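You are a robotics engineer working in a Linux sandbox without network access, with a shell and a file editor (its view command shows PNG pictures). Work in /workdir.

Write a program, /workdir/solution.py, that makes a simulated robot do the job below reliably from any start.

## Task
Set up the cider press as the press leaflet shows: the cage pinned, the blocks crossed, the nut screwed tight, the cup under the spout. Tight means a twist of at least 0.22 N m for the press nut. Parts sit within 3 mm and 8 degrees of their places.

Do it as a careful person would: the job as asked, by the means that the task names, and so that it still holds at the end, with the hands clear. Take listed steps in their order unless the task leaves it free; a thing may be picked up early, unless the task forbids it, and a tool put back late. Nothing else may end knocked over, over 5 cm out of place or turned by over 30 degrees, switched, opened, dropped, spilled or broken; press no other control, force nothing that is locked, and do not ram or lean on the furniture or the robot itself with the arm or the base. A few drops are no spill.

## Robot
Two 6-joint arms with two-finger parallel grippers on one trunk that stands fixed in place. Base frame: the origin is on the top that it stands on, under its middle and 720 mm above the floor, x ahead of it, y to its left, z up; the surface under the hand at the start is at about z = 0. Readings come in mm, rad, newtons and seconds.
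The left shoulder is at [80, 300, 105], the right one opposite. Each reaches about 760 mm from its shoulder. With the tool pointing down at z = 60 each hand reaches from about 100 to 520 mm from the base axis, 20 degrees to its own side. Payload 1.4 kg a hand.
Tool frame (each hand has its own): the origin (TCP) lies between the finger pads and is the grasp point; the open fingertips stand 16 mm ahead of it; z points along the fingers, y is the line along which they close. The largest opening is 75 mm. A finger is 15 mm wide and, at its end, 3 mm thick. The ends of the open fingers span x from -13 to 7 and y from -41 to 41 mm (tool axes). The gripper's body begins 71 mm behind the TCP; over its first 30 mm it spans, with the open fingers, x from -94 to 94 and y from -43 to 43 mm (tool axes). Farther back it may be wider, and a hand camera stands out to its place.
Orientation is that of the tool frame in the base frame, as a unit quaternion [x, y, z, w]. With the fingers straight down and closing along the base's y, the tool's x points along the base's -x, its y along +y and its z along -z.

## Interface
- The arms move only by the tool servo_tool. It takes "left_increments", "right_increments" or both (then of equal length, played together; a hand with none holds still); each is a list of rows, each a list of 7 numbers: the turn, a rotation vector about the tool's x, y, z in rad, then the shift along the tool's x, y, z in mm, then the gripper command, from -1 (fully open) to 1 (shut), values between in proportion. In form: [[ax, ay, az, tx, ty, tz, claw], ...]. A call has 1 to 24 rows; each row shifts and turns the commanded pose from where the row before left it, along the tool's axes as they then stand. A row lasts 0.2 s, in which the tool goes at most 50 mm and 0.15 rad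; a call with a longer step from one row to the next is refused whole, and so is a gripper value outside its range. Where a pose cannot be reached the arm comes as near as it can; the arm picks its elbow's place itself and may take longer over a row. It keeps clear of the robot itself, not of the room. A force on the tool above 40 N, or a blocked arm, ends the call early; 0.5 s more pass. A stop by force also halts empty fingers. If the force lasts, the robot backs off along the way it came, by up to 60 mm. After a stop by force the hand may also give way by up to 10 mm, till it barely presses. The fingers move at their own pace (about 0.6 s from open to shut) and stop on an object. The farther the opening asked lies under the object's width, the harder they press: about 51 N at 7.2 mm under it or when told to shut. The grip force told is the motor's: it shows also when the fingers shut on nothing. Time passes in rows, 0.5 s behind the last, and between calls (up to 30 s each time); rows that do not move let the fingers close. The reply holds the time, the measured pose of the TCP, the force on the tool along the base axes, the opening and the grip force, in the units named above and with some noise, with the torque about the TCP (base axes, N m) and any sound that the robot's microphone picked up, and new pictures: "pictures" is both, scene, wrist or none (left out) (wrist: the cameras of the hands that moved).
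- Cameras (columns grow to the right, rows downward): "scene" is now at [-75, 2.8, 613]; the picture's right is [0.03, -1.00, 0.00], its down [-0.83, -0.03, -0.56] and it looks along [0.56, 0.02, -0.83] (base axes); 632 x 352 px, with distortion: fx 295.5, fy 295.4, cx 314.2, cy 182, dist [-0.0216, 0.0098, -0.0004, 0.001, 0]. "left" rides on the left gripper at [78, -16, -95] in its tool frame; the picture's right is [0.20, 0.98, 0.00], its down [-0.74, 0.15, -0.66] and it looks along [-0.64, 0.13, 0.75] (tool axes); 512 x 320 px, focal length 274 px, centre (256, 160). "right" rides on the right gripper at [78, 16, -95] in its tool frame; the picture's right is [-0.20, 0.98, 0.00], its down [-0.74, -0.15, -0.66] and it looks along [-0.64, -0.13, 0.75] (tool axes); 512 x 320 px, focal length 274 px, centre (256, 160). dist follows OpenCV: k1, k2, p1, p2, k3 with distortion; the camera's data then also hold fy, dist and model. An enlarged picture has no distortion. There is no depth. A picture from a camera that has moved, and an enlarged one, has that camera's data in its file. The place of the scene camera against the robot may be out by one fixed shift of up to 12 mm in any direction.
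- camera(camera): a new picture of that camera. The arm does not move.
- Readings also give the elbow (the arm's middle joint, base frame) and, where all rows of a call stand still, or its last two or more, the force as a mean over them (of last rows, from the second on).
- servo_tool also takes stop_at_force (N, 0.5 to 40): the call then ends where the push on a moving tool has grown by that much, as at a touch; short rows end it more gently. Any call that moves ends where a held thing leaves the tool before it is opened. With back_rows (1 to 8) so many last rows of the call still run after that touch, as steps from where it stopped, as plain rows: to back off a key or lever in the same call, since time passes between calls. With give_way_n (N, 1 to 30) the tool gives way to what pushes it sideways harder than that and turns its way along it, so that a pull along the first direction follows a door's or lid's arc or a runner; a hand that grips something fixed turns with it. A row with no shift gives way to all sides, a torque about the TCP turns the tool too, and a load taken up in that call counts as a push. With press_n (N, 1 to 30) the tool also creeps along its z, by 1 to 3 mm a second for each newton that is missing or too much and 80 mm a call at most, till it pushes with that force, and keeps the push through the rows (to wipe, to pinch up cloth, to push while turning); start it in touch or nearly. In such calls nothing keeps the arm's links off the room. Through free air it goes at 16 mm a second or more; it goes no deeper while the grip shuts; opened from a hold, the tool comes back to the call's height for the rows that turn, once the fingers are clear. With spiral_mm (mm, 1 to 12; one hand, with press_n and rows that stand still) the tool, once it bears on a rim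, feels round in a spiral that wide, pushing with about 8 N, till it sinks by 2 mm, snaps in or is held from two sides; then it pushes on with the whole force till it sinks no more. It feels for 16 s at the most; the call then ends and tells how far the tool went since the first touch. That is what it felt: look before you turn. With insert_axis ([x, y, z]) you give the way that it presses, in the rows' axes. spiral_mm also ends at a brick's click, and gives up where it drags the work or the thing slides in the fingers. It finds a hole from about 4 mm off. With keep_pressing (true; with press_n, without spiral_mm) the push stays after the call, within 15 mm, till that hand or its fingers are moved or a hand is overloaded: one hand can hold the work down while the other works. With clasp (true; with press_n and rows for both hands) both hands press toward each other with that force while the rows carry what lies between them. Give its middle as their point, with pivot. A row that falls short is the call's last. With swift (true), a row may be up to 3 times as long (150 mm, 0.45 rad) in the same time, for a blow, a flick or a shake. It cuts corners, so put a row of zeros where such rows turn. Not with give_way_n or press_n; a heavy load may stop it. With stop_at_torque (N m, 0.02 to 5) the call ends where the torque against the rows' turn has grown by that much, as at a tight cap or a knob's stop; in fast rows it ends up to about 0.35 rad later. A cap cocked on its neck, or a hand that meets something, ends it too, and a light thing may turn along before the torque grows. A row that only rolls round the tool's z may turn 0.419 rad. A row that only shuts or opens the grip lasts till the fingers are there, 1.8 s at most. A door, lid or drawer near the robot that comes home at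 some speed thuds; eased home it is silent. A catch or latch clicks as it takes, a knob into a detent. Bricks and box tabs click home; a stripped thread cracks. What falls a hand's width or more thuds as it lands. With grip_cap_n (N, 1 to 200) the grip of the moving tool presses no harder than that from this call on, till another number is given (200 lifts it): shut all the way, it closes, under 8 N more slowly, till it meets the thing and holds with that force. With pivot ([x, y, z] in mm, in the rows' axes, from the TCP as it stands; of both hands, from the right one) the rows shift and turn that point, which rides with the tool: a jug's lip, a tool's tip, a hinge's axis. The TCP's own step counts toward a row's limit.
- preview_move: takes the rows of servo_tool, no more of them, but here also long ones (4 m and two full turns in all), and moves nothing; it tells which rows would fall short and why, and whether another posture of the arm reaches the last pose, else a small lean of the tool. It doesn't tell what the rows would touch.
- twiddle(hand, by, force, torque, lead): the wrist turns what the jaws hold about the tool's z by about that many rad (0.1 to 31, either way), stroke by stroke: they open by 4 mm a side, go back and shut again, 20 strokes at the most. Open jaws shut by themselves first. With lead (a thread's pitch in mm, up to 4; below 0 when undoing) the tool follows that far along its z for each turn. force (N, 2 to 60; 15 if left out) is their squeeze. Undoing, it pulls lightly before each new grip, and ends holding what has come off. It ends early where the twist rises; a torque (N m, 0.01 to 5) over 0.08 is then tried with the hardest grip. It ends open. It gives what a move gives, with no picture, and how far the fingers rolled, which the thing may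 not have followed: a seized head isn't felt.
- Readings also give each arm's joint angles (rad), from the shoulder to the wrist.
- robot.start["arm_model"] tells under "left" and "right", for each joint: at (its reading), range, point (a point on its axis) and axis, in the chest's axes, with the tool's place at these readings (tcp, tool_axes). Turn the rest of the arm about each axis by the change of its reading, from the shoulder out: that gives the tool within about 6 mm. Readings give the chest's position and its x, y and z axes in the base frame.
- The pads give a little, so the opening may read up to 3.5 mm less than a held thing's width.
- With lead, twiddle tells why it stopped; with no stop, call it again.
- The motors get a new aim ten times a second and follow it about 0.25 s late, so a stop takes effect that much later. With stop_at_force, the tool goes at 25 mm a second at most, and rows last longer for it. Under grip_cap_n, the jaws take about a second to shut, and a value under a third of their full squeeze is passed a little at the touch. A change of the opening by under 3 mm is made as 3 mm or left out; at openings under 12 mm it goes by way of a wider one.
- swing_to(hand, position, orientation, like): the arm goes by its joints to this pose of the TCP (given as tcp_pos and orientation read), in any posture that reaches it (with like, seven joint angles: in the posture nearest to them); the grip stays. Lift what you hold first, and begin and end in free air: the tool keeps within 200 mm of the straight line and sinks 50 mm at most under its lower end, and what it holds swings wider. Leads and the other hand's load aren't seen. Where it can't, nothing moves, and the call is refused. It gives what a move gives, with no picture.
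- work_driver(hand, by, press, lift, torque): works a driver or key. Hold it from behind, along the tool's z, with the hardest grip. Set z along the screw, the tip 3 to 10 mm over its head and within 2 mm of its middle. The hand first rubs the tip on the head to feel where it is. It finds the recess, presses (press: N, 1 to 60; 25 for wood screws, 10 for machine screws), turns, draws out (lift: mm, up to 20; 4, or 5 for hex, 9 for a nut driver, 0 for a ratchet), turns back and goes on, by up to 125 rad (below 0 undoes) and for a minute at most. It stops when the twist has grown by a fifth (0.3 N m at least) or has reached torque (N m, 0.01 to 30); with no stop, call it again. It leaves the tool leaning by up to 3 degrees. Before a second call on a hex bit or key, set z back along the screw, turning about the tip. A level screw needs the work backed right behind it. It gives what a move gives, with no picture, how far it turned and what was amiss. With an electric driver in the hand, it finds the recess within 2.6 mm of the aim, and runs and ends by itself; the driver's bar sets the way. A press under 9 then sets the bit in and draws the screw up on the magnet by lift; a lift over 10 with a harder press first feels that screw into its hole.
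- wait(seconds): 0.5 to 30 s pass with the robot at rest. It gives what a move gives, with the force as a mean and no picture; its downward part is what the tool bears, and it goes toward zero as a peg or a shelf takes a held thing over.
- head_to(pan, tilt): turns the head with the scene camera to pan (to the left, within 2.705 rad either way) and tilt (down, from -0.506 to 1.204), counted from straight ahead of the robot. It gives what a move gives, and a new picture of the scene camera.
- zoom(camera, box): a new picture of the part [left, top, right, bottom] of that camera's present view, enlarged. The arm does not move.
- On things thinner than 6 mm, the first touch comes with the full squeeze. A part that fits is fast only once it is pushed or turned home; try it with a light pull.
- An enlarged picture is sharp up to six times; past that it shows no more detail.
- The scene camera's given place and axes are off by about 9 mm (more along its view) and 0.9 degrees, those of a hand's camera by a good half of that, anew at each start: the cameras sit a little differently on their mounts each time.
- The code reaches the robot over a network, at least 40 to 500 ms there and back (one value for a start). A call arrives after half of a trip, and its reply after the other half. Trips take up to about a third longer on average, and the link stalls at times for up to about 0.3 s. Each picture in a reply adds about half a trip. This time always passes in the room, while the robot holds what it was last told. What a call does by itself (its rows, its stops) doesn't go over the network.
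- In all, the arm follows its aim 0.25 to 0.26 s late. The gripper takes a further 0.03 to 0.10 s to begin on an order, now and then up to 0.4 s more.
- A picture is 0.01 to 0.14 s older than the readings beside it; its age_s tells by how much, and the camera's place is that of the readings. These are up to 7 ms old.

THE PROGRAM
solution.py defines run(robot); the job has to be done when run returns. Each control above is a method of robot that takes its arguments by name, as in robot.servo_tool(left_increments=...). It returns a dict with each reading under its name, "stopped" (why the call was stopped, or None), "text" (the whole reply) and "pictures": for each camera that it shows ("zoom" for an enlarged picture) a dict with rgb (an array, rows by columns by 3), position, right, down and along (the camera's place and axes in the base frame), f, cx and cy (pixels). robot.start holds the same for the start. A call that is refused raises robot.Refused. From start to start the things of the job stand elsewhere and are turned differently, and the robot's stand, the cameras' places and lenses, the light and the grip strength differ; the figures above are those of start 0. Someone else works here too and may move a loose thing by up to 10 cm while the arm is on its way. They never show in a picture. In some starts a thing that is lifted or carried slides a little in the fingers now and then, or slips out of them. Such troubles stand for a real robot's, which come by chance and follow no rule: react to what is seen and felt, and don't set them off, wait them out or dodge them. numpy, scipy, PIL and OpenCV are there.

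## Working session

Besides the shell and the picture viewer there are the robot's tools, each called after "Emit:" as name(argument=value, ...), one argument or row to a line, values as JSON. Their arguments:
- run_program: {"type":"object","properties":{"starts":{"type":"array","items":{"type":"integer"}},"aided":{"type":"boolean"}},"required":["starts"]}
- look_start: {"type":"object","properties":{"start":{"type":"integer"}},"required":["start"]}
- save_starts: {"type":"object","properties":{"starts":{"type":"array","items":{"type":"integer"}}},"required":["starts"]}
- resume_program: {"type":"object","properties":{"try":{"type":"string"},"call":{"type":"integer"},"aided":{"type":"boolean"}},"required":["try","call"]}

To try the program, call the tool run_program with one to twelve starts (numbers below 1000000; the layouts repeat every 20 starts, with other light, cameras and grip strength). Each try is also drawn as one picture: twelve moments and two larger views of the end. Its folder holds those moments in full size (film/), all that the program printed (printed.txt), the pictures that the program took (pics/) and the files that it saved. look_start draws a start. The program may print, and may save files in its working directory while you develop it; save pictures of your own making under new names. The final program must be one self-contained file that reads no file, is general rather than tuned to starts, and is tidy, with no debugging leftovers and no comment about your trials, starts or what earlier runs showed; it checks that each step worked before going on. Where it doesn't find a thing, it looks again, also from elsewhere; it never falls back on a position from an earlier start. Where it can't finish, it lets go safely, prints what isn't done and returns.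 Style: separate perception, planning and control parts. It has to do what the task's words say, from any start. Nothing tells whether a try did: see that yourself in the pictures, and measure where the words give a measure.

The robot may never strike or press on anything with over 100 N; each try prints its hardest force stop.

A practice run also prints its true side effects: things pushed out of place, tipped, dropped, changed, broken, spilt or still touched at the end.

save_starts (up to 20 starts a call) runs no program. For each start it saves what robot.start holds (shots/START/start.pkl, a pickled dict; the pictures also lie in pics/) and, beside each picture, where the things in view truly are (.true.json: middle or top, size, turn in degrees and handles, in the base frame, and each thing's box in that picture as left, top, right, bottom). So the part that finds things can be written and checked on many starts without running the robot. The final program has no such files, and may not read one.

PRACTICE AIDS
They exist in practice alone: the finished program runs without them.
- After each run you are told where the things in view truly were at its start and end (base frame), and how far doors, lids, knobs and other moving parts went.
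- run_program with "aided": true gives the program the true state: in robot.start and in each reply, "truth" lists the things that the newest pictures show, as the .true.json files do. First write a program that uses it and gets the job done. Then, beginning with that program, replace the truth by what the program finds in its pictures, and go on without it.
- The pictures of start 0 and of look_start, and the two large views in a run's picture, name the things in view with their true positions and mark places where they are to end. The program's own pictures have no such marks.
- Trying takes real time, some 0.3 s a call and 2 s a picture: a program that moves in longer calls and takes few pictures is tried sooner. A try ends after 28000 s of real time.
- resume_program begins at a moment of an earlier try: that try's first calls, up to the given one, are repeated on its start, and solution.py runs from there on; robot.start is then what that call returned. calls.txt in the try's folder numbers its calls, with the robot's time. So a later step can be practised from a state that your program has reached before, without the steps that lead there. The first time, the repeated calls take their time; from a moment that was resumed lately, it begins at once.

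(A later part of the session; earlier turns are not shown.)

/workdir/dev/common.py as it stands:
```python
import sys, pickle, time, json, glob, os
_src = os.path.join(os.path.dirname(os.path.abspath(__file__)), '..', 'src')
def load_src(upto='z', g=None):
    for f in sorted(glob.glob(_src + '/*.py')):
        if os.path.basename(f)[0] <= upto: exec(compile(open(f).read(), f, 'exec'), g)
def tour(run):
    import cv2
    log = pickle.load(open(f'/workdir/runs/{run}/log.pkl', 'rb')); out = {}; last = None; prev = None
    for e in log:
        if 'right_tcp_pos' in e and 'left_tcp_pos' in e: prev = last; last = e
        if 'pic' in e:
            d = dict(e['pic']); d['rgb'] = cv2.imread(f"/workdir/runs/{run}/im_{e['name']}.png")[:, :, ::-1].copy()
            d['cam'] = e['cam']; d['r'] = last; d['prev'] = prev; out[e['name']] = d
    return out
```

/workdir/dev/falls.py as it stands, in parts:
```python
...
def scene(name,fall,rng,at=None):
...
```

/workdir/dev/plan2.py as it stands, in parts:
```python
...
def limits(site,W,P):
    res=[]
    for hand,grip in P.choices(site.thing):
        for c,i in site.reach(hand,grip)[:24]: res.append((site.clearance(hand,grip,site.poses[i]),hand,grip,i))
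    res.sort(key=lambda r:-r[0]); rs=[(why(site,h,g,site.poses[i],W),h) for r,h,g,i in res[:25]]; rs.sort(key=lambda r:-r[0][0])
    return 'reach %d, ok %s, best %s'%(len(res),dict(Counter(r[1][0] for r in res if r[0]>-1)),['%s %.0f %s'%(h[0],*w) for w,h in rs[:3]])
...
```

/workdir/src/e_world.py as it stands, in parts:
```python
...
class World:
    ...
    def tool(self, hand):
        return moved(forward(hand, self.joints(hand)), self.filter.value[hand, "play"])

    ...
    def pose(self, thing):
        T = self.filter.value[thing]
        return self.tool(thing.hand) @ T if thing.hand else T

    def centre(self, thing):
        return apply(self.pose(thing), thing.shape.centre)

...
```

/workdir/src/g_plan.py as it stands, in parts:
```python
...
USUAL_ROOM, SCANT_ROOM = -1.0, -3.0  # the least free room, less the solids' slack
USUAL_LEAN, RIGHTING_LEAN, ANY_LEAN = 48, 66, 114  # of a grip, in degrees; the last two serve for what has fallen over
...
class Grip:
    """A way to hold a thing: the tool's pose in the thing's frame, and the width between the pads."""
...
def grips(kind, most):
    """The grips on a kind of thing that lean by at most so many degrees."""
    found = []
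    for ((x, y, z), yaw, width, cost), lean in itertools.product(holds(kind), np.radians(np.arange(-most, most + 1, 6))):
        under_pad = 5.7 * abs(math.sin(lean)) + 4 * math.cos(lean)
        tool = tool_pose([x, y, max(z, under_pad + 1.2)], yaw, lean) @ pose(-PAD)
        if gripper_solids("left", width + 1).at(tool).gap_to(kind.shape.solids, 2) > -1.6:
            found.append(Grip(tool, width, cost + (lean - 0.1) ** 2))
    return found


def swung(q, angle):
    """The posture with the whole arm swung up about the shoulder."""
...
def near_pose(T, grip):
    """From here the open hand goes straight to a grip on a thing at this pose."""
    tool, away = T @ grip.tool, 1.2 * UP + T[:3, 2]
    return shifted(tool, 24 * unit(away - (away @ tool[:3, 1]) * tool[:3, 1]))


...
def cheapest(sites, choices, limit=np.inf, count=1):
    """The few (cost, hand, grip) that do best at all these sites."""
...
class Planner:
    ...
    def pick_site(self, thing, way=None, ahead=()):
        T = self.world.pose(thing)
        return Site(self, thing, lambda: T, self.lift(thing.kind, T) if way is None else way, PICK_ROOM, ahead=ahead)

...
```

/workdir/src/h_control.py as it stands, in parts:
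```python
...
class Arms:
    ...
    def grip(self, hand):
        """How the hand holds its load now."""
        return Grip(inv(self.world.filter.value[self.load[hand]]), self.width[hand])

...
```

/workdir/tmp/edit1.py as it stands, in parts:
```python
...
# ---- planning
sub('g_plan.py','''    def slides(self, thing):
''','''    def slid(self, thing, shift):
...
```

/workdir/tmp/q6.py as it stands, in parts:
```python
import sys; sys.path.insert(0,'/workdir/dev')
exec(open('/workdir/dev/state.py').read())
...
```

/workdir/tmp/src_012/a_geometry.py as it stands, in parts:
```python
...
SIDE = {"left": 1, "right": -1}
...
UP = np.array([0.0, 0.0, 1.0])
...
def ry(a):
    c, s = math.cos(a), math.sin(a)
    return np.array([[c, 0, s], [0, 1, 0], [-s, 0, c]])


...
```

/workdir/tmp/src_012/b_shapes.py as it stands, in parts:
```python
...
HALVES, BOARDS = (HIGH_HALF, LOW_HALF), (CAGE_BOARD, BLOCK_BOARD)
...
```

```bash
cd /workdir && export OMP_NUM_THREADS=1 OPENBLAS_NUM_THREADS=1 && cat tmp/f0.txt; cat > tmp/edit2.py <<'EOF'
import sys; sys.path.insert(0,'/workdir/dev'); from sub import sub
sub('g_plan.py','''            found.append(Grip(tool, width, cost + (lean - 0.1) ** 2))
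    return found
''','''            found.append(Grip(tool, width, cost + (lean - 0.1) ** 2))
    if kind in HALVES and most == ANY_LEAN:
        found += [Grip(pose([0, 0, 85], ry(np.pi)) @ grip.tool, grip.width, grip.cost + 0.3) for grip in found]
    return found
''')
sub('g_plan.py','''1.2 * UP + T[:3, 2]
''','''1.2 * UP - np.sign(grip.tool[2, 2]) * T[:3, 2]
''')
EOF
python3 tmp/edit2.py; cat > tmp/q7.py <<'EOF'
import sys; sys.path.insert(0,'/workdir/dev')
exec(open('/workdir/dev/falls.py').read().split("if __name__")[0])
exec('def why'+open('/workdir/dev/plan2.py').read().split('def why')[1].split('def check')[0])
from collections import Counter
fall=int(sys.argv[1]); rng=np.random.default_rng(int(sys.argv[3])); good=0; N=int(sys.argv[2])
for n in range(N):
    sid,J,st,th=scene('half',fall,rng); W=J.world; P=J.planner; t0=time.process_time()
    pick=P.pick_site(th); ch=[(h,g) for h in SIDE for g in grips(th.kind,ANY_LEAN)]
    if cheapest([pick],ch): good+=1; continue
    P.least_room=SCANT_ROOM; pick=P.pick_site(th)
    if cheapest([pick],ch): good+=1; continue
    P.choices=lambda t:ch
    print('L%d %s z%s'%(sid,W.centre(th).round(),W.pose(th)[:2,2].round(1)),limits(pick,W,P),flush=True)
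print(good,N,len(ch))
EOF
cd dev; (timeout 500 python3 ../tmp/q7.py 0 40 1 > ../tmp/f0.txt 2>&1 &); timeout 500 python3 ../tmp/q7.py 1 24 0; sleep 10; cat ../tmp/f0.txt
```

```text
FAIL L13 [276. 303.  42.] z[-1.   0.2] no high-eyed half is f 1s
FAIL L15 [335. 285.  52.] z[-0.9  0.5] no high-eyed half is f 1s
FAIL L0 [314. 311.  52.] z[-0.9  0.4] no high-eyed half is f 1s
L17 [408. 274.  51.] z[1.  0.1] reach 0, ok {}, best []
L16 [337. 347.  51.] z[0.6 0.8] reach 2, ok {}, best ['l -28 grip:fing-cage ', 'l -28 grip:fing-cage ']
L16 [310. 310.  51.] z[0.9 0.4] reach 0, ok {}, best []
L1 [355. 296.  51.] z[ 1.  -0.1] reach 0, ok {}, best []
L11 [347. 416.  53.] z[0.3 0.9] reach 4, ok {}, best ['l -41 grip:palm-high-', 'l -41 grip:fing-cage ', 'l -47 grip:palm-high-']
L15 [346. 523.  43.] z[0.6 0.8] reach 0, ok {}, best []
L16 [322. 277.  51.] z[-0.8 -0.7] reach 18, ok {}, best ['l -7 grip:fing-pin', 'l -10 grip:fing-cage ', 'l -11 grip:fing-cage ']
L7 [233. 469.  43.] z[0.1 1. ] reach 6, ok {}, best ['l -26 grip:fing-room', 'l -36 grip:fing-cage ', 'l -41 grip:fing-room']
L2 [328. 285.  51.] z[-0.4 -0.9] reach 15, ok {}, best ['l -14 near:palm-pin', 'l -14 near:palm-pin', 'l -14 near:palm-pin']
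L1 [395. 306.  51.] z[-0.8 -0.5] reach 9, ok {}, best ['l -13 grip:palm-pin', 'l -18 grip:palm-pin', 'l -21 grip:palm-pin']
L4 [346. 506.  43.] z[-0.7  0.7] reach 18, ok {}, best ['l -7 grip:self', 'l -7 near:self', 'l -9 grip:fing-room']
L9 [480. 478.  43.] z[0.8 0.6] reach 0, ok {}, best []
L1 [305. 350.  53.] z[-0.3 -1. ] reach 25, ok {}, best ['l -14 grip:arm-pin', 'l -24 grip:fing-high-', 'l -24 grip:arm-pin']
L12 [352. 246.  51.] z[ 1. -0.] reach 0, ok {}, best []
L0 [289. 292.  51.] z[ 0.9 -0.5] reach 2, ok {}, best ['l -28 grip:fing-cage ', 'l -32 near:self01']
9 24 808
40 40 808
```

```bash
cd /workdir; ls; wc -l src/*.py; cat dev/rec.py; cat build.py
```

```text
build.py
dev
old
pics
runs
shots
solution.py
src
start0
tmp
   180 src/a_geometry.py
   433 src/b_shapes.py
   254 src/c_vision.py
   190 src/d_search.py
   274 src/e_world.py
   242 src/f_watch.py
   523 src/g_plan.py
   162 src/h_control.py
   304 src/i_skills.py
   308 src/j_job.py
  2870 total
# ---- practice add-on: watchdog + recorder
import signal, pickle, time, traceback
LOG = []; EVENTS = []; STATE = {'calls': 0, 'job': None, 'depth': 0}
class Recorder:
    def __init__(self, robot):
        self.robot, self.start, self.Refused = robot, robot.start, robot.Refused
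        LOG.append(('start', {}, self.strip(robot.start)))
    def strip(self, r):
        e = {k: v for k, v in r.items() if k not in ('pictures', 'text')}
        e['pictures'] = {c: {k: v for k, v in p.items() if k != 'rgb'} for c, p in r.get('pictures', {}).items()}
        if r.get('stopped') or any(w in r.get('text', '') for w in ('sound', 'heard', 'microphone')): e['text'] = r.get('text')
        return e
    def __getattr__(self, name):
        def call(**kw):
            STATE['calls'] += 1
            try: r = getattr(self.robot, name)(**kw)
            except self.Refused as e:
                LOG.append((name, kw, {'refused': str(e)})); raise
            LOG.append((name, kw, self.strip(r))); return r
        return call
def snapshot():
    w = STATE['job'].world
    return [(t.kind.name, w.pose(t), t.hand, t.lost, t.fitted, t.turns, t.fallen) for t in w.things]
def note(tag, **data):
    EVENTS.append(dict(tag=tag, call=STATE['calls'], **data))
def label_of(a):
    out = []
    for x in a:
        x = getattr(x, 'thing', x)
        out.append(x if isinstance(x, str) else str(getattr(x, 'name', None) or getattr(getattr(x, 'kind', None), 'name', '')))
    return ' '.join(filter(None, out))
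def traced(cls, name):
    inner = getattr(cls, name)
    def outer(self, *a, **k):
        t = time.process_time(); label = label_of(a)
        if a and isinstance(a[0], Transfer): label += ' %s %.1f%s' % (a[0].hand, a[0].cost, ' via' * (a[0].spot is not None))
        note('>' + name, label=label)
        try: return inner(self, *a, **k)
        except Trouble as e: note('!' + name, label=str(e)); raise
        finally: note('<' + name, label=label, cpu=time.process_time() - t)
    setattr(cls, name, outer)
def pack(x):
    w = STATE['job'].world
    if isinstance(x, Thing): return {'thing': w.things.index(x) if x in w.things else None}
    if isinstance(x, Picture): return {'picture': x.camera}
    return type(x)(map(pack, x)) if isinstance(x, (list, tuple)) else x
def logged(cls, name):
    inner = getattr(cls, name)
    def outer(self, *a, **k):
        top = not STATE['depth'] and STATE['job']
        if top: e = dict(tag='op', op=name, args=pack(a), kw=k, before=snapshot(), fallen=[x.name for x in STATE['job'].watcher.fallen])
        STATE['depth'] += 1
        try: r = inner(self, *a, **k)
        finally: STATE['depth'] -= 1
        if top:
            w = STATE['job'].world
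            EVENTS.append(dict(e, call=STATE['calls'], after=snapshot(), result=pack(r), tools={h: w.tool(h) for h in SIDE}, joints={h: w.filter.value[h, 'joints'].copy() for h in SIDE},
                               eye=next((w.eye(x) for x in a if isinstance(x, Picture)), w.eye(Picture(self.scene, 'scene')) if name == 'survey' else None)))
        return r
    setattr(cls, name, outer)
def recorded(robot, main, limit=9500):
    def boom(*a): raise RuntimeError('watchdog')
    signal.signal(signal.SIGALRM, boom); signal.alarm(limit)
    for name in ('begin', 'do', 'recover', 'look_for', 'look_again', 'screw', 'adjust', 'review', 'make_room', 'leave'): traced(Job, name)
    for name in ('take', 'lower', 'land', 'let_go', 'drag', 'stir', 'stroke', 'set_down', 'withdraw'): traced(Skills, name)
    for name in ('observe', 'calibrate', 'survey', 'search', 'find_turn'): logged(Watcher, name)
    for name in ('turn_frame', 'attach', 'detach', 'jolt', 'loosen', 'seat'): logged(World, name)
    try:
        STATE['job'] = job = Job(Recorder(robot)); main(job)
    except Exception: print(traceback.format_exc()[-700:])
    signal.alarm(0)
    pickle.dump((LOG, EVENTS), open('log.pkl', 'wb'))
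def start_id(robot):
    return {295.5: 0, 276.4: 1, 238.8: 2, 282.9: 3, 229.6: 4, 272.0: 5, 234.1: 6, 251.2: 7, 238.6: 8, 248.5: 9, 271.7: 10, 229.5: 11, 240.0: 12, 230.0: 13, 253.5: 14, 244.6: 15, 296.8: 16, 221.0: 17, 282.1: 18, 275.8: 19}.get(round(robot.start['pictures']['scene']['f'], 1), -1)
def run(robot):
    recorded(robot, lambda job: job.run())
"""build.py [addon.py ...]: joins src/*.py (and, for practice, add-ons) into solution.py"""
import glob, sys
text = "".join(open(f).read() for f in sorted(glob.glob("/workdir/src/*.py")))
for f in sys.argv[1:]:
    text += "\n\n" + open(f).read()
compile(text, "solution.py", "exec")
open("/workdir/solution.py", "w").write(text)
print(len(text.splitlines()), "lines")
```

```bash
cd /workdir; cat dev/fake.py
```

```text
"""fake.py starts..: runs the job on a kinematic stand-in, where the estimate is the truth"""
import sys; sys.path.insert(0,'/workdir/dev')
from common import *
load_src('z', globals())
np.set_printoptions(precision=2, suppress=True, linewidth=170)
BY={k.name:k for k in KINDS}
class Refused(Exception): pass
class Fake:
    Refused=Refused
    def __init__(s,sid):
        s.start=pickle.load(open(f'/workdir/shots/{sid}/start.pkl','rb')); s.T={h:read_pose(s.start,h) for h in SIDE}; s.gap={h:75. for h in SIDE}; s.clock=0; s.width=0; s.calls=0; s.pics=0; s.torque=lambda:0
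    def servo_tool(s,left_increments=None,right_increments=None,**kw):
        for h,rows in (('left',left_increments),('right',right_increments)):
            if not rows: continue
            assert 1<=len(rows)<=24,len(rows)
            for r in rows:
                assert norm(r[:3])<=0.15 and norm(r[3:6])<=50,r
                s.T[h]=moved(s.T[h],np.array(r[3:6]+r[:3])); q=inverse(h,s.T[h]); assert joint_room(q)>-0.01,(h,q)
                s.gap[h]=max(37.5*(1-r[6]),s.width if r[6]==1 else 0)
            s.clock+=0.2*len(rows)
        s.clock+=0.65; s.calls+=1; out={'stopped':None,'clock':s.clock}
        for h in SIDE:
            T=s.T[h]
            for _ in range(4): T=T@inv(braced(h,T,*s.J.arms.borne[h]))@s.T[h]
            out.update({h+'_tcp_pos':T[:3,3],h+'_orientation':Rotation.from_matrix(T[:3,:3]).as_quat(),h+'_finger_gap':s.gap[h],h+'_joint angles':np.insert(inverse(h,T),2,0),h+'_wrist_torque':[0,0,s.torque()],h+'_ft_force':[0,0,0]})
        return out
def seat(W,t):
    pts=apply(W.pose(t),t.shape.skin); W.filter.value[t]=shifted(W.pose(t),-UP*(pts[:,2]-W.ground(pts).clip(max=17 if t.kind is PLATE else 10)).min())
def setup(sid,log=None):
    R=Fake(sid); J=R.J=Job(R); W=J.world; V=J.watcher; log=[] if log is None else log
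    for n,T in pickle.load(open(f'/workdir/tmp/L{sid}.pkl','rb')): W.add(BY[n],T)
    for t in W.things:
        if t.kind in PARTS: seat(W,t)
    V.unseen=V.unseen[:0]
    def pic(*a): R.pics+=1; R.clock+=0.5; return True
    def observe(p,focus=(),most=0): W.filter.cov*=0.3; return list(focus)
    V.survey=V.search_fall=V.aim_head=V.hand_picture=V.scene_picture=V.table_picture=V.find_turn=pic; V.calibrate=lambda p:0; V.observe=observe
    g=J.arms.shut
    def shut(hand,grip,sq): R.width=grip.width; return g(hand,grip,sq)
    J.arms.shut=shut; u=J.arms.set_gap
    def set_gap(hand,gap):
        if gap: R.width=0
        u(hand,gap)
    J.arms.set_gap=set_gap; tk=J.skills.take
    def take(p):
        if p.spot is not None or p.cost>2.5: log.append('%s:%s%.1f%s'%(p.thing.kind.name[:4],p.hand[0],p.cost,'' if p.spot is None else ' via'))
        tk(p)
    J.skills.take=take; st=J.planner.stroke; si=J.planner.stir
    def stroke(n): r=st(n); log.append('%s%.0f'%(r[0][0],np.degrees(r[3]))); return r
    def stir(n): r=si(n); log.append('stir %s%.2f'%(r[0][0],math.acos(-r[1][2,2]))); return r
    J.planner.stroke,J.planner.stir=stroke,stir; vw=J.planner.view
    def view(h,p,d=330.): q=vw(h,p,d); log.append('v'+h[0]+'-'*(q is None)); return q
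    J.planner.view=view
    R.torque=lambda: 0.8*any(t.turns and W.pose(t)[2,3]<W.pose(J.press())[2,3]+NUT_SEAT for t in W.things)
    return R,J
if __name__=='__main__':
    MOST_TROUBLES=3
    for sid in map(int,sys.argv[1:]):
        log=[]; R,J=setup(sid,log); t=time.process_time(); J.run(); print(sid,'clock %.0f calls %d pics %d cpu %.0f'%(R.clock,R.calls,R.pics,time.process_time()-t),' '.join(log),flush=True)
```

```bash
cd /workdir/dev; export OMP_NUM_THREADS=1 OPENBLAS_NUM_THREADS=1; (time python3 fake.py 0 2 > /tmp/f1.txt 2>&1) 2>/tmp/t1.txt & (python3 fake.py 12 15 > /tmp/f2.txt 2>&1); wait; cat /tmp/f1.txt /tmp/f2.txt /tmp/t1.txt
```

```text
The press is set up.
0 clock 866 calls 293 pics 284 cpu 17 vl vl vr vr lid:r2.3 via bloc:r2.9 stir r0.45 stir r0.45 r60 l103 r77 l103 r77 l103 r77 cup:l4.9 via cup:l3.2
The press is set up.
2 clock 902 calls 314 pics 303 cpu 27 vl vl vr vr low-:l2.5 via high:l2.5 via lid:r2.6 bloc:r3.1 bloc:r3.5 via bloc:r2.8 vr- stir r0.45 stir r0.45 r69 l60 r103 l60 r103 l60 r103 r52
The press is set up.
12 clock 977 calls 342 pics 325 cpu 36 vl vl vr vr high:l2.5 via lid:r2.2 via bloc:r3.6 via bloc:r3.5 via bloc:r4.6 via plat:r3.1 via stir r0.45 stir r0.45 r69 l60 r103 l60 r103 l60 r103 r43
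Trouble: no lid is found within reach.
Trouble: no lid is found within reach.
Trouble: no lid is found within reach.
Not done: the near lid, the left lower block, the right lower block, the far upper block, the near upper block, the thrust plate, the washer, the press nut, the cup.
15 clock 279 calls 97 pics 108 cpu 7 vl vl vr vr bloc:r3.4 via high:l2.5 via lid:r2.6

real	0m44.990s
user	0m44.575s
sys	0m0.086s
```

```bash
cd /workdir; cat src/j_job.py
```

```text
# ======================================================================================
# The job
# ======================================================================================

MOST_TRIES, MOST_TROUBLES, MOST_NUT_MOVES = 7, 16, 24


class Job:
    def __init__(self, robot):
        self.world = World(robot.start)
        self.watcher, self.planner, self.arms = Watcher(robot, self.world), Planner(self.world), Arms(robot, self.world)
        self.skills = Skills(self.world, self.watcher, self.planner, self.arms)
        self.steps, self.tight = leaflet_steps(), False

    # ---- finding things

    def begin(self):
        """Finds the things with the head; then each hand's camera looks at them, which ties the arms to the head."""
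        world, watcher = self.world, self.watcher
        for hand in SIDE:
            watcher.calibrate(Picture(self.arms.readings["pictures"][hand], hand))
        self.skills.unfold()
        watcher.aim_head()
        watcher.survey()
        for hand in SIDE:
            own = [world.centre(t) for t in world.of_kind(*PARTS) if (world.centre(t)[1] > 0) == (hand == "left")]
            views = [(np.median(own, axis=0), 370)] if own else []
            for point, distance in views + [(world.centre(press), 330) for press in world.of_kind(PRESS)]:
                picture = self.skills.look_from(hand, point, distance)
                if picture:
                    watcher.calibrate(picture)
                    watcher.observe(picture, most=10)
        self.look_round(PRESS, *PARTS)

    def look_round(self, *kinds):
        """While things of these kinds are missing, the hands look wherever the head does not see."""
        watcher, tried = self.watcher, []
        while set(kinds) & set(watcher.missing()) and len(tried) < 12:
            spots = np.array([p for p in watcher.unseen if all(norm(p - other) > 90 for other in tried)])
            if not len(spots):
                return
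            point = spots[(np.linalg.norm(spots[:, None] - spots, axis=-1) < 110).sum(1).argmax()]
            tried.append(point)
            if picture := self.skills.look_from("left" if point[1] > 0 else "right", point):
                watcher.observe(picture)
                watcher.search(picture, (point[:2] - 150, point[:2] + 150))

    def look_for(self, kind):
        """Looks for things of a kind on the table, and also on the press if one has fallen."""
        self.skills.park()
        self.watcher.survey()
        for press in self.world.of_kind(PRESS) if kind in self.watcher.fallen and kind in self.watcher.missing() else ():
            self.watcher.search_fall(self.world.centre(press))
        self.look_round(kind)

    def look_again(self, kind):
        """Looks for the things of a kind, and at each loose one from near by."""
        self.look_for(kind)
        for thing in self.loose(kind):
            centre = self.world.centre(thing)
            if picture := self.skills.look_from("left" if centre[1] > 0 else "right", centre, 280):
                self.watcher.observe(picture, [thing])

    def review(self):
        """With the arms out of the way, looks closely at the press and at all that is in place."""
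        world, press = self.world, self.press()
        self.skills.park()
        if cup := self.occupant(self.steps[-1]):
            world.loosen(cup, 2.0)
            self.watcher.zoom_on(world.centre(cup) + [20, 0, 0], 60, [press, cup])
        self.watcher.zoom_on(apply(world.pose(press), [-30, 0, 110]), 130, [press, *filter(None, map(self.occupant, self.steps))])
        for step in self.steps:
            thing = self.occupant(step)
            if thing and not thing.seated and step.kind not in (PIN, NUT):
                off, lean = abs(self.height(thing) - step.place[2, 3]), tilt(world.pose(thing))
                if off < 2.8 and lean < 0.05 or (step.kind is CUP and off < 6 and lean < 0.1):
                    world.seat(thing, press, step.place[2, 3])

    # ---- what is where

    def press(self):
        if not self.world.of_kind(PRESS):
            raise Trouble("the press is not found")
        return self.world.of_kind(PRESS)[0]

    def height(self, thing):
        return (inv(self.world.pose(self.press())) @ self.world.pose(thing))[2, 3]

    def goal(self, step):
        """A part's place. The second half and the pins go by the eyes that are there."""
        world, T = self.world, self.world.pose(self.press()) @ step.place
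        if step.kind is HIGH_HALF and (low := self.occupant(self.steps[0])):
            return pose([*(0.7 * world.pose(low) + 0.3 * T)[:2, 3], T[2, 3]], rz(heading(world.pose(low)) + np.pi))
        if step.kind is PIN and all(halves := self.halves()):
            eyes = [apply(world.pose(half), [side * step.place[0, 3], 0, 56]) for half, side in zip(halves, (1, -1))]
            return pose([*(0.35 * eyes[0] + 0.65 * eyes[1])[:2], T[2, 3]], T[:3, :3])
        return T

    def occupant(self, step):
        """The thing that is at a step's place, well or badly; None if there is none."""
        goal = self.world.pose(self.press()) @ step.place
        for thing in self.world.of_kind(step.kind):
            sideways, upward, angle = step.misfit(self.world.pose(thing), goal)
            if not (thing.lost or thing.hand) and sideways < 16 and -14 < upward < 32 and angle < 0.6:
                return thing

    def halves(self):
        return [self.occupant(step) for step in self.steps if step.kind in HALVES]

    def loose(self, kind):
        placed = [self.occupant(step) for step in self.steps if step.kind is kind]
        return [thing for thing in self.world.of_kind(kind) if not thing.lost and thing not in placed]

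    def in_place(self, step):
        """Tells whether a step is done. A part that has just been put down is held to closer limits than the task's."""
        thing = self.occupant(step)
        if not thing or step.kind is NUT:
            return bool(thing) and self.tight and abs(self.height(thing) - NUT_SEAT) < 3
        sideways, upward, angle = step.misfit(self.world.pose(thing), self.goal(step))
        share = 0.95 if step.kind in GUIDED or self.covers(step) else np.clip(0.45 + 0.15 * step.tries, 0.8 * step.passed, 0.95)
        fits = sideways < (5 if step.kind in GUIDED else 3 * share) and abs(upward) < 3 + 2 * step.passed and angle < 0.14 * share
        step.passed |= fits
        return fits

    def covers(self, step):
        """The steps whose parts lie on top of this one's, the highest first."""
        return [other for other in reversed(self.steps) if other.lies_on(step) and self.occupant(other)]

    def locked(self, step):
        """The pins hold the cage, and the nut holds the stack."""
        holders = [s for s in self.steps if s.kind is (PIN if step.kind in HALVES else NUT if step.kind in STACKED else None)]
        return bool(holders) and all(map(self.occupant, holders))

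    def next_step(self):
        """The first step that is not done. A part that lies about right is left so once its tries are spent."""
        for step in self.steps:
            if not (self.in_place(step) or self.locked(step) or (step.tries == MOST_TRIES and self.occupant(step))):
                return step

    def way(self, step):
        """The shifts by which a part comes to its place. A lid has to pass both the spindle and the cage."""
        goal, aside = self.goal(step), np.zeros(3)
        if step.kind is LID and all(halves := self.halves()):
            aside[:2] = 0.5 * np.mean([(self.world.pose(half) - goal)[:2, 3] for half in halves], axis=0)
        return step.way @ goal[:3, :3].T + aside

    def landmarks(self, step):
        """The press, and the parts that a step's part has to fit between."""
        kinds = HALVES + (LID,) if step.kind is LID else HALVES if step.kind in HALVES + (PIN,) else ()
        return [self.press(), *filter(None, (self.occupant(s) for s in self.steps if s.kind in kinds and s is not step))]

    def site(self, step, thing, way=None, turned=None):
        return Site(self.planner, thing, lambda: self.goal(step), self.way(step) if way is None else way, RELEASE_ROOM,
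                    turned or step.spins, self.landmarks(step))

    # ---- doing a step

    def plan(self, step):
        """The best way to bring a part to a step's place. One that lies on the press comes first."""
        world, planner, there = self.world, self.planner, self.occupant(step)
        picks = [planner.pick_site(there, self.way(step))] if there else map(planner.pick_site, self.loose(step.kind))
        axis, plans = world.pose(self.press())[:2, 3], []
        for pick in picks:
            place = self.site(step, pick.thing)
            plans.append(planner.transfer(pick, place) or (not upright(pick.goal()) and planner.turning_round(pick, place)))
        return min(filter(None, plans), default=None,
                   key=lambda plan: plan.cost - 10 * (norm(world.centre(plan.thing)[:2] - axis) < 105))

    def pull_near(self, kind):
        for thing in self.loose(kind) if kind in (PLATE, WASHER) else ():
            if how := self.planner.drag(thing):
                self.skills.drag(thing, *how)

    def dare_more(self, _):
        self.planner.least_room = SCANT_ROOM

    def make_room(self):
        """Parts that lie so near the press that it would bar the hand once it is built up are moved away first."""
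        world, planner, press = self.world, self.planner, self.world.pose(self.press())
        for kind, step in {step.kind: step for step in self.steps[2:]}.items():
            ahead = [s.kind.shape.solids.at(press @ s.place) for s in self.steps[:self.steps.index(step)]]
            for thing in self.loose(kind):
                if norm((world.centre(thing) - press[:3, 3])[:2]) < 290 and not planner.taking(planner.pick_site(thing, ahead=ahead), 3.5):
                    if plan := planner.transfer(planner.pick_site(thing), self.site(step, thing), ahead):
                        self.skills.take(plan)
                        self.skills.put(planner.spot_site(thing, plan.spot, RELEASE_ROOM), surely=False)

    def bring(self, step):
        """Takes a part, anew from a spot on the table if no one grip will do, and puts it in its place."""
        skills = self.skills
        for _ in range(4):
            self.planner.least_room = USUAL_ROOM
            plan = self.plan(step)
            for remedy in (self.look_again, self.pull_near, self.dare_more, self.pull_near):
                if not plan:
                    remedy(step.kind)
                    plan = self.plan(step)
            if not plan:
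                raise Trouble(f"no {step.kind.name} is found within reach")
            skills.take(plan)
            if plan.spot is None:
                return skills.put(self.site(step, plan.thing))
            skills.put(self.planner.spot_site(plan.thing, plan.spot, RELEASE_ROOM), surely=False)
        raise Trouble(f"no grip on the {step.kind.name} suits its place")

    def take_up(self, thing, way):
        plan = self.planner.taking(self.planner.pick_site(thing, way))
        if not plan:
            raise Trouble(f"the fingers cannot get at the {thing.kind.name}")
        self.skills.take(plan)

    def adjust(self, step, thing):
        """Lifts a part a little and puts it right."""
        self.take_up(thing, [3 * UP])
        return self.skills.put(self.site(step, thing, [3 * UP], [step.nearest_spin(self.world.pose(thing), self.goal(step))]))

    def screw(self, step, nut):
        """Runs the nut down till about a turn is left, and does the rest in a grip, which does not push the press."""
        def turns_left():
            return (min(self.height(nut), THREAD_START - PITCH * nut.turns) - NUT_SEAT) / PITCH

        self.watcher.find_turn(nut, [self.watcher.scene_picture(self.world.centre(nut), 65)])
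        for _ in range(MOST_NUT_MOVES):
            if turns_left() > 1.5:
                self.skills.stir(nut, 2 * np.pi * min(turns_left() - 0.85, 3.0), self.landmarks(step))
            elif self.skills.stroke(nut, self.landmarks(step)):
                self.tight = True
                return
        raise Trouble("the nut does not seat")

    def do(self, step):
        thing = self.occupant(step)
        sideways, upward, angle = step.misfit(self.world.pose(thing), self.goal(step)) if thing else (np.inf,) * 3
        if step.kind is NUT and thing and (thing.turns or (sideways < 3 and upward < 3 and angle < 0.12)):
            return self.screw(step, thing)
        for other in self.covers(step):
            if cover := self.occupant(other):
                other.passed = False
                self.take_up(cover, self.way(other))
                self.skills.set_down(cover)
        near = sideways < 8 and abs(upward) < 3 and step.kind not in (PIN, NUT)
        if not (self.adjust(step, thing) if near else self.bring(step)):
            raise Trouble(f"{step.name} does not show in its place")

    def recover(self):
        """Gets the hands free and clear, and looks at everything anew."""
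        world, skills, watcher = self.world, self.skills, self.watcher
        for hand in SIDE:
            skills.withdraw(hand)
            if self.arms.load[hand]:
                skills.set_down(self.arms.load[hand])
        skills.park()
        world.jolt(1.0, 0.02)
        for thing in [thing for thing in world.things if thing.fallen]:
            world.things.remove(thing)
            watcher.fallen.add(thing.kind)
            watcher.search_fall(world.centre(thing))
        watcher.survey()

    def advance(self):
        """Does the first step that is not done. Tells whether there is more to do."""
        if not self.world.of_kind(PRESS):
            self.look_for(PRESS)
        self.review()
        step = self.next_step()
        if not step or step.tries == MOST_TRIES:
            return False
        if step is self.steps[0]:
            self.make_room()
        step.tries, step.passed = step.tries + 1, False
        self.do(step)
        return True

    def leave(self):
        """Lets go of whatever is still held, as low as the hand gets, and takes the hands clear."""
        for hand in SIDE:
            if self.arms.load[hand]:
                thing = self.arms.load[hand]
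                drop = apply(self.world.pose(thing), thing.shape.hull)[:, 2].min()
                self.arms.glide(hand, [shifted(self.world.tool(hand), -drop * UP)], SLOW, stop_at_force=8)
                self.arms.release(hand, self.arms.width[hand] + PICK_ROOM)
                self.skills.withdraw(hand)
        self.skills.park()

    def report(self):
        found = self.world.of_kind(PRESS)
        left = [step.name for step in self.steps if not (found and self.in_place(step))]
        print("Not done: " + ", ".join(left) + "." if left else "The press is set up.")

    def run(self):
        action, troubles = self.begin, 0
        while action and troubles < MOST_TROUBLES:
            try:
                action = None if action() is False else self.advance
            except Trouble as trouble:
                print(f"Trouble: {trouble}.")
                action, troubles = self.recover, troubles + 1
        try:
            self.leave()
        except Trouble as trouble:
            print(f"Trouble: {trouble}.")
        self.report()


def run(robot):
    Job(robot).run()
```

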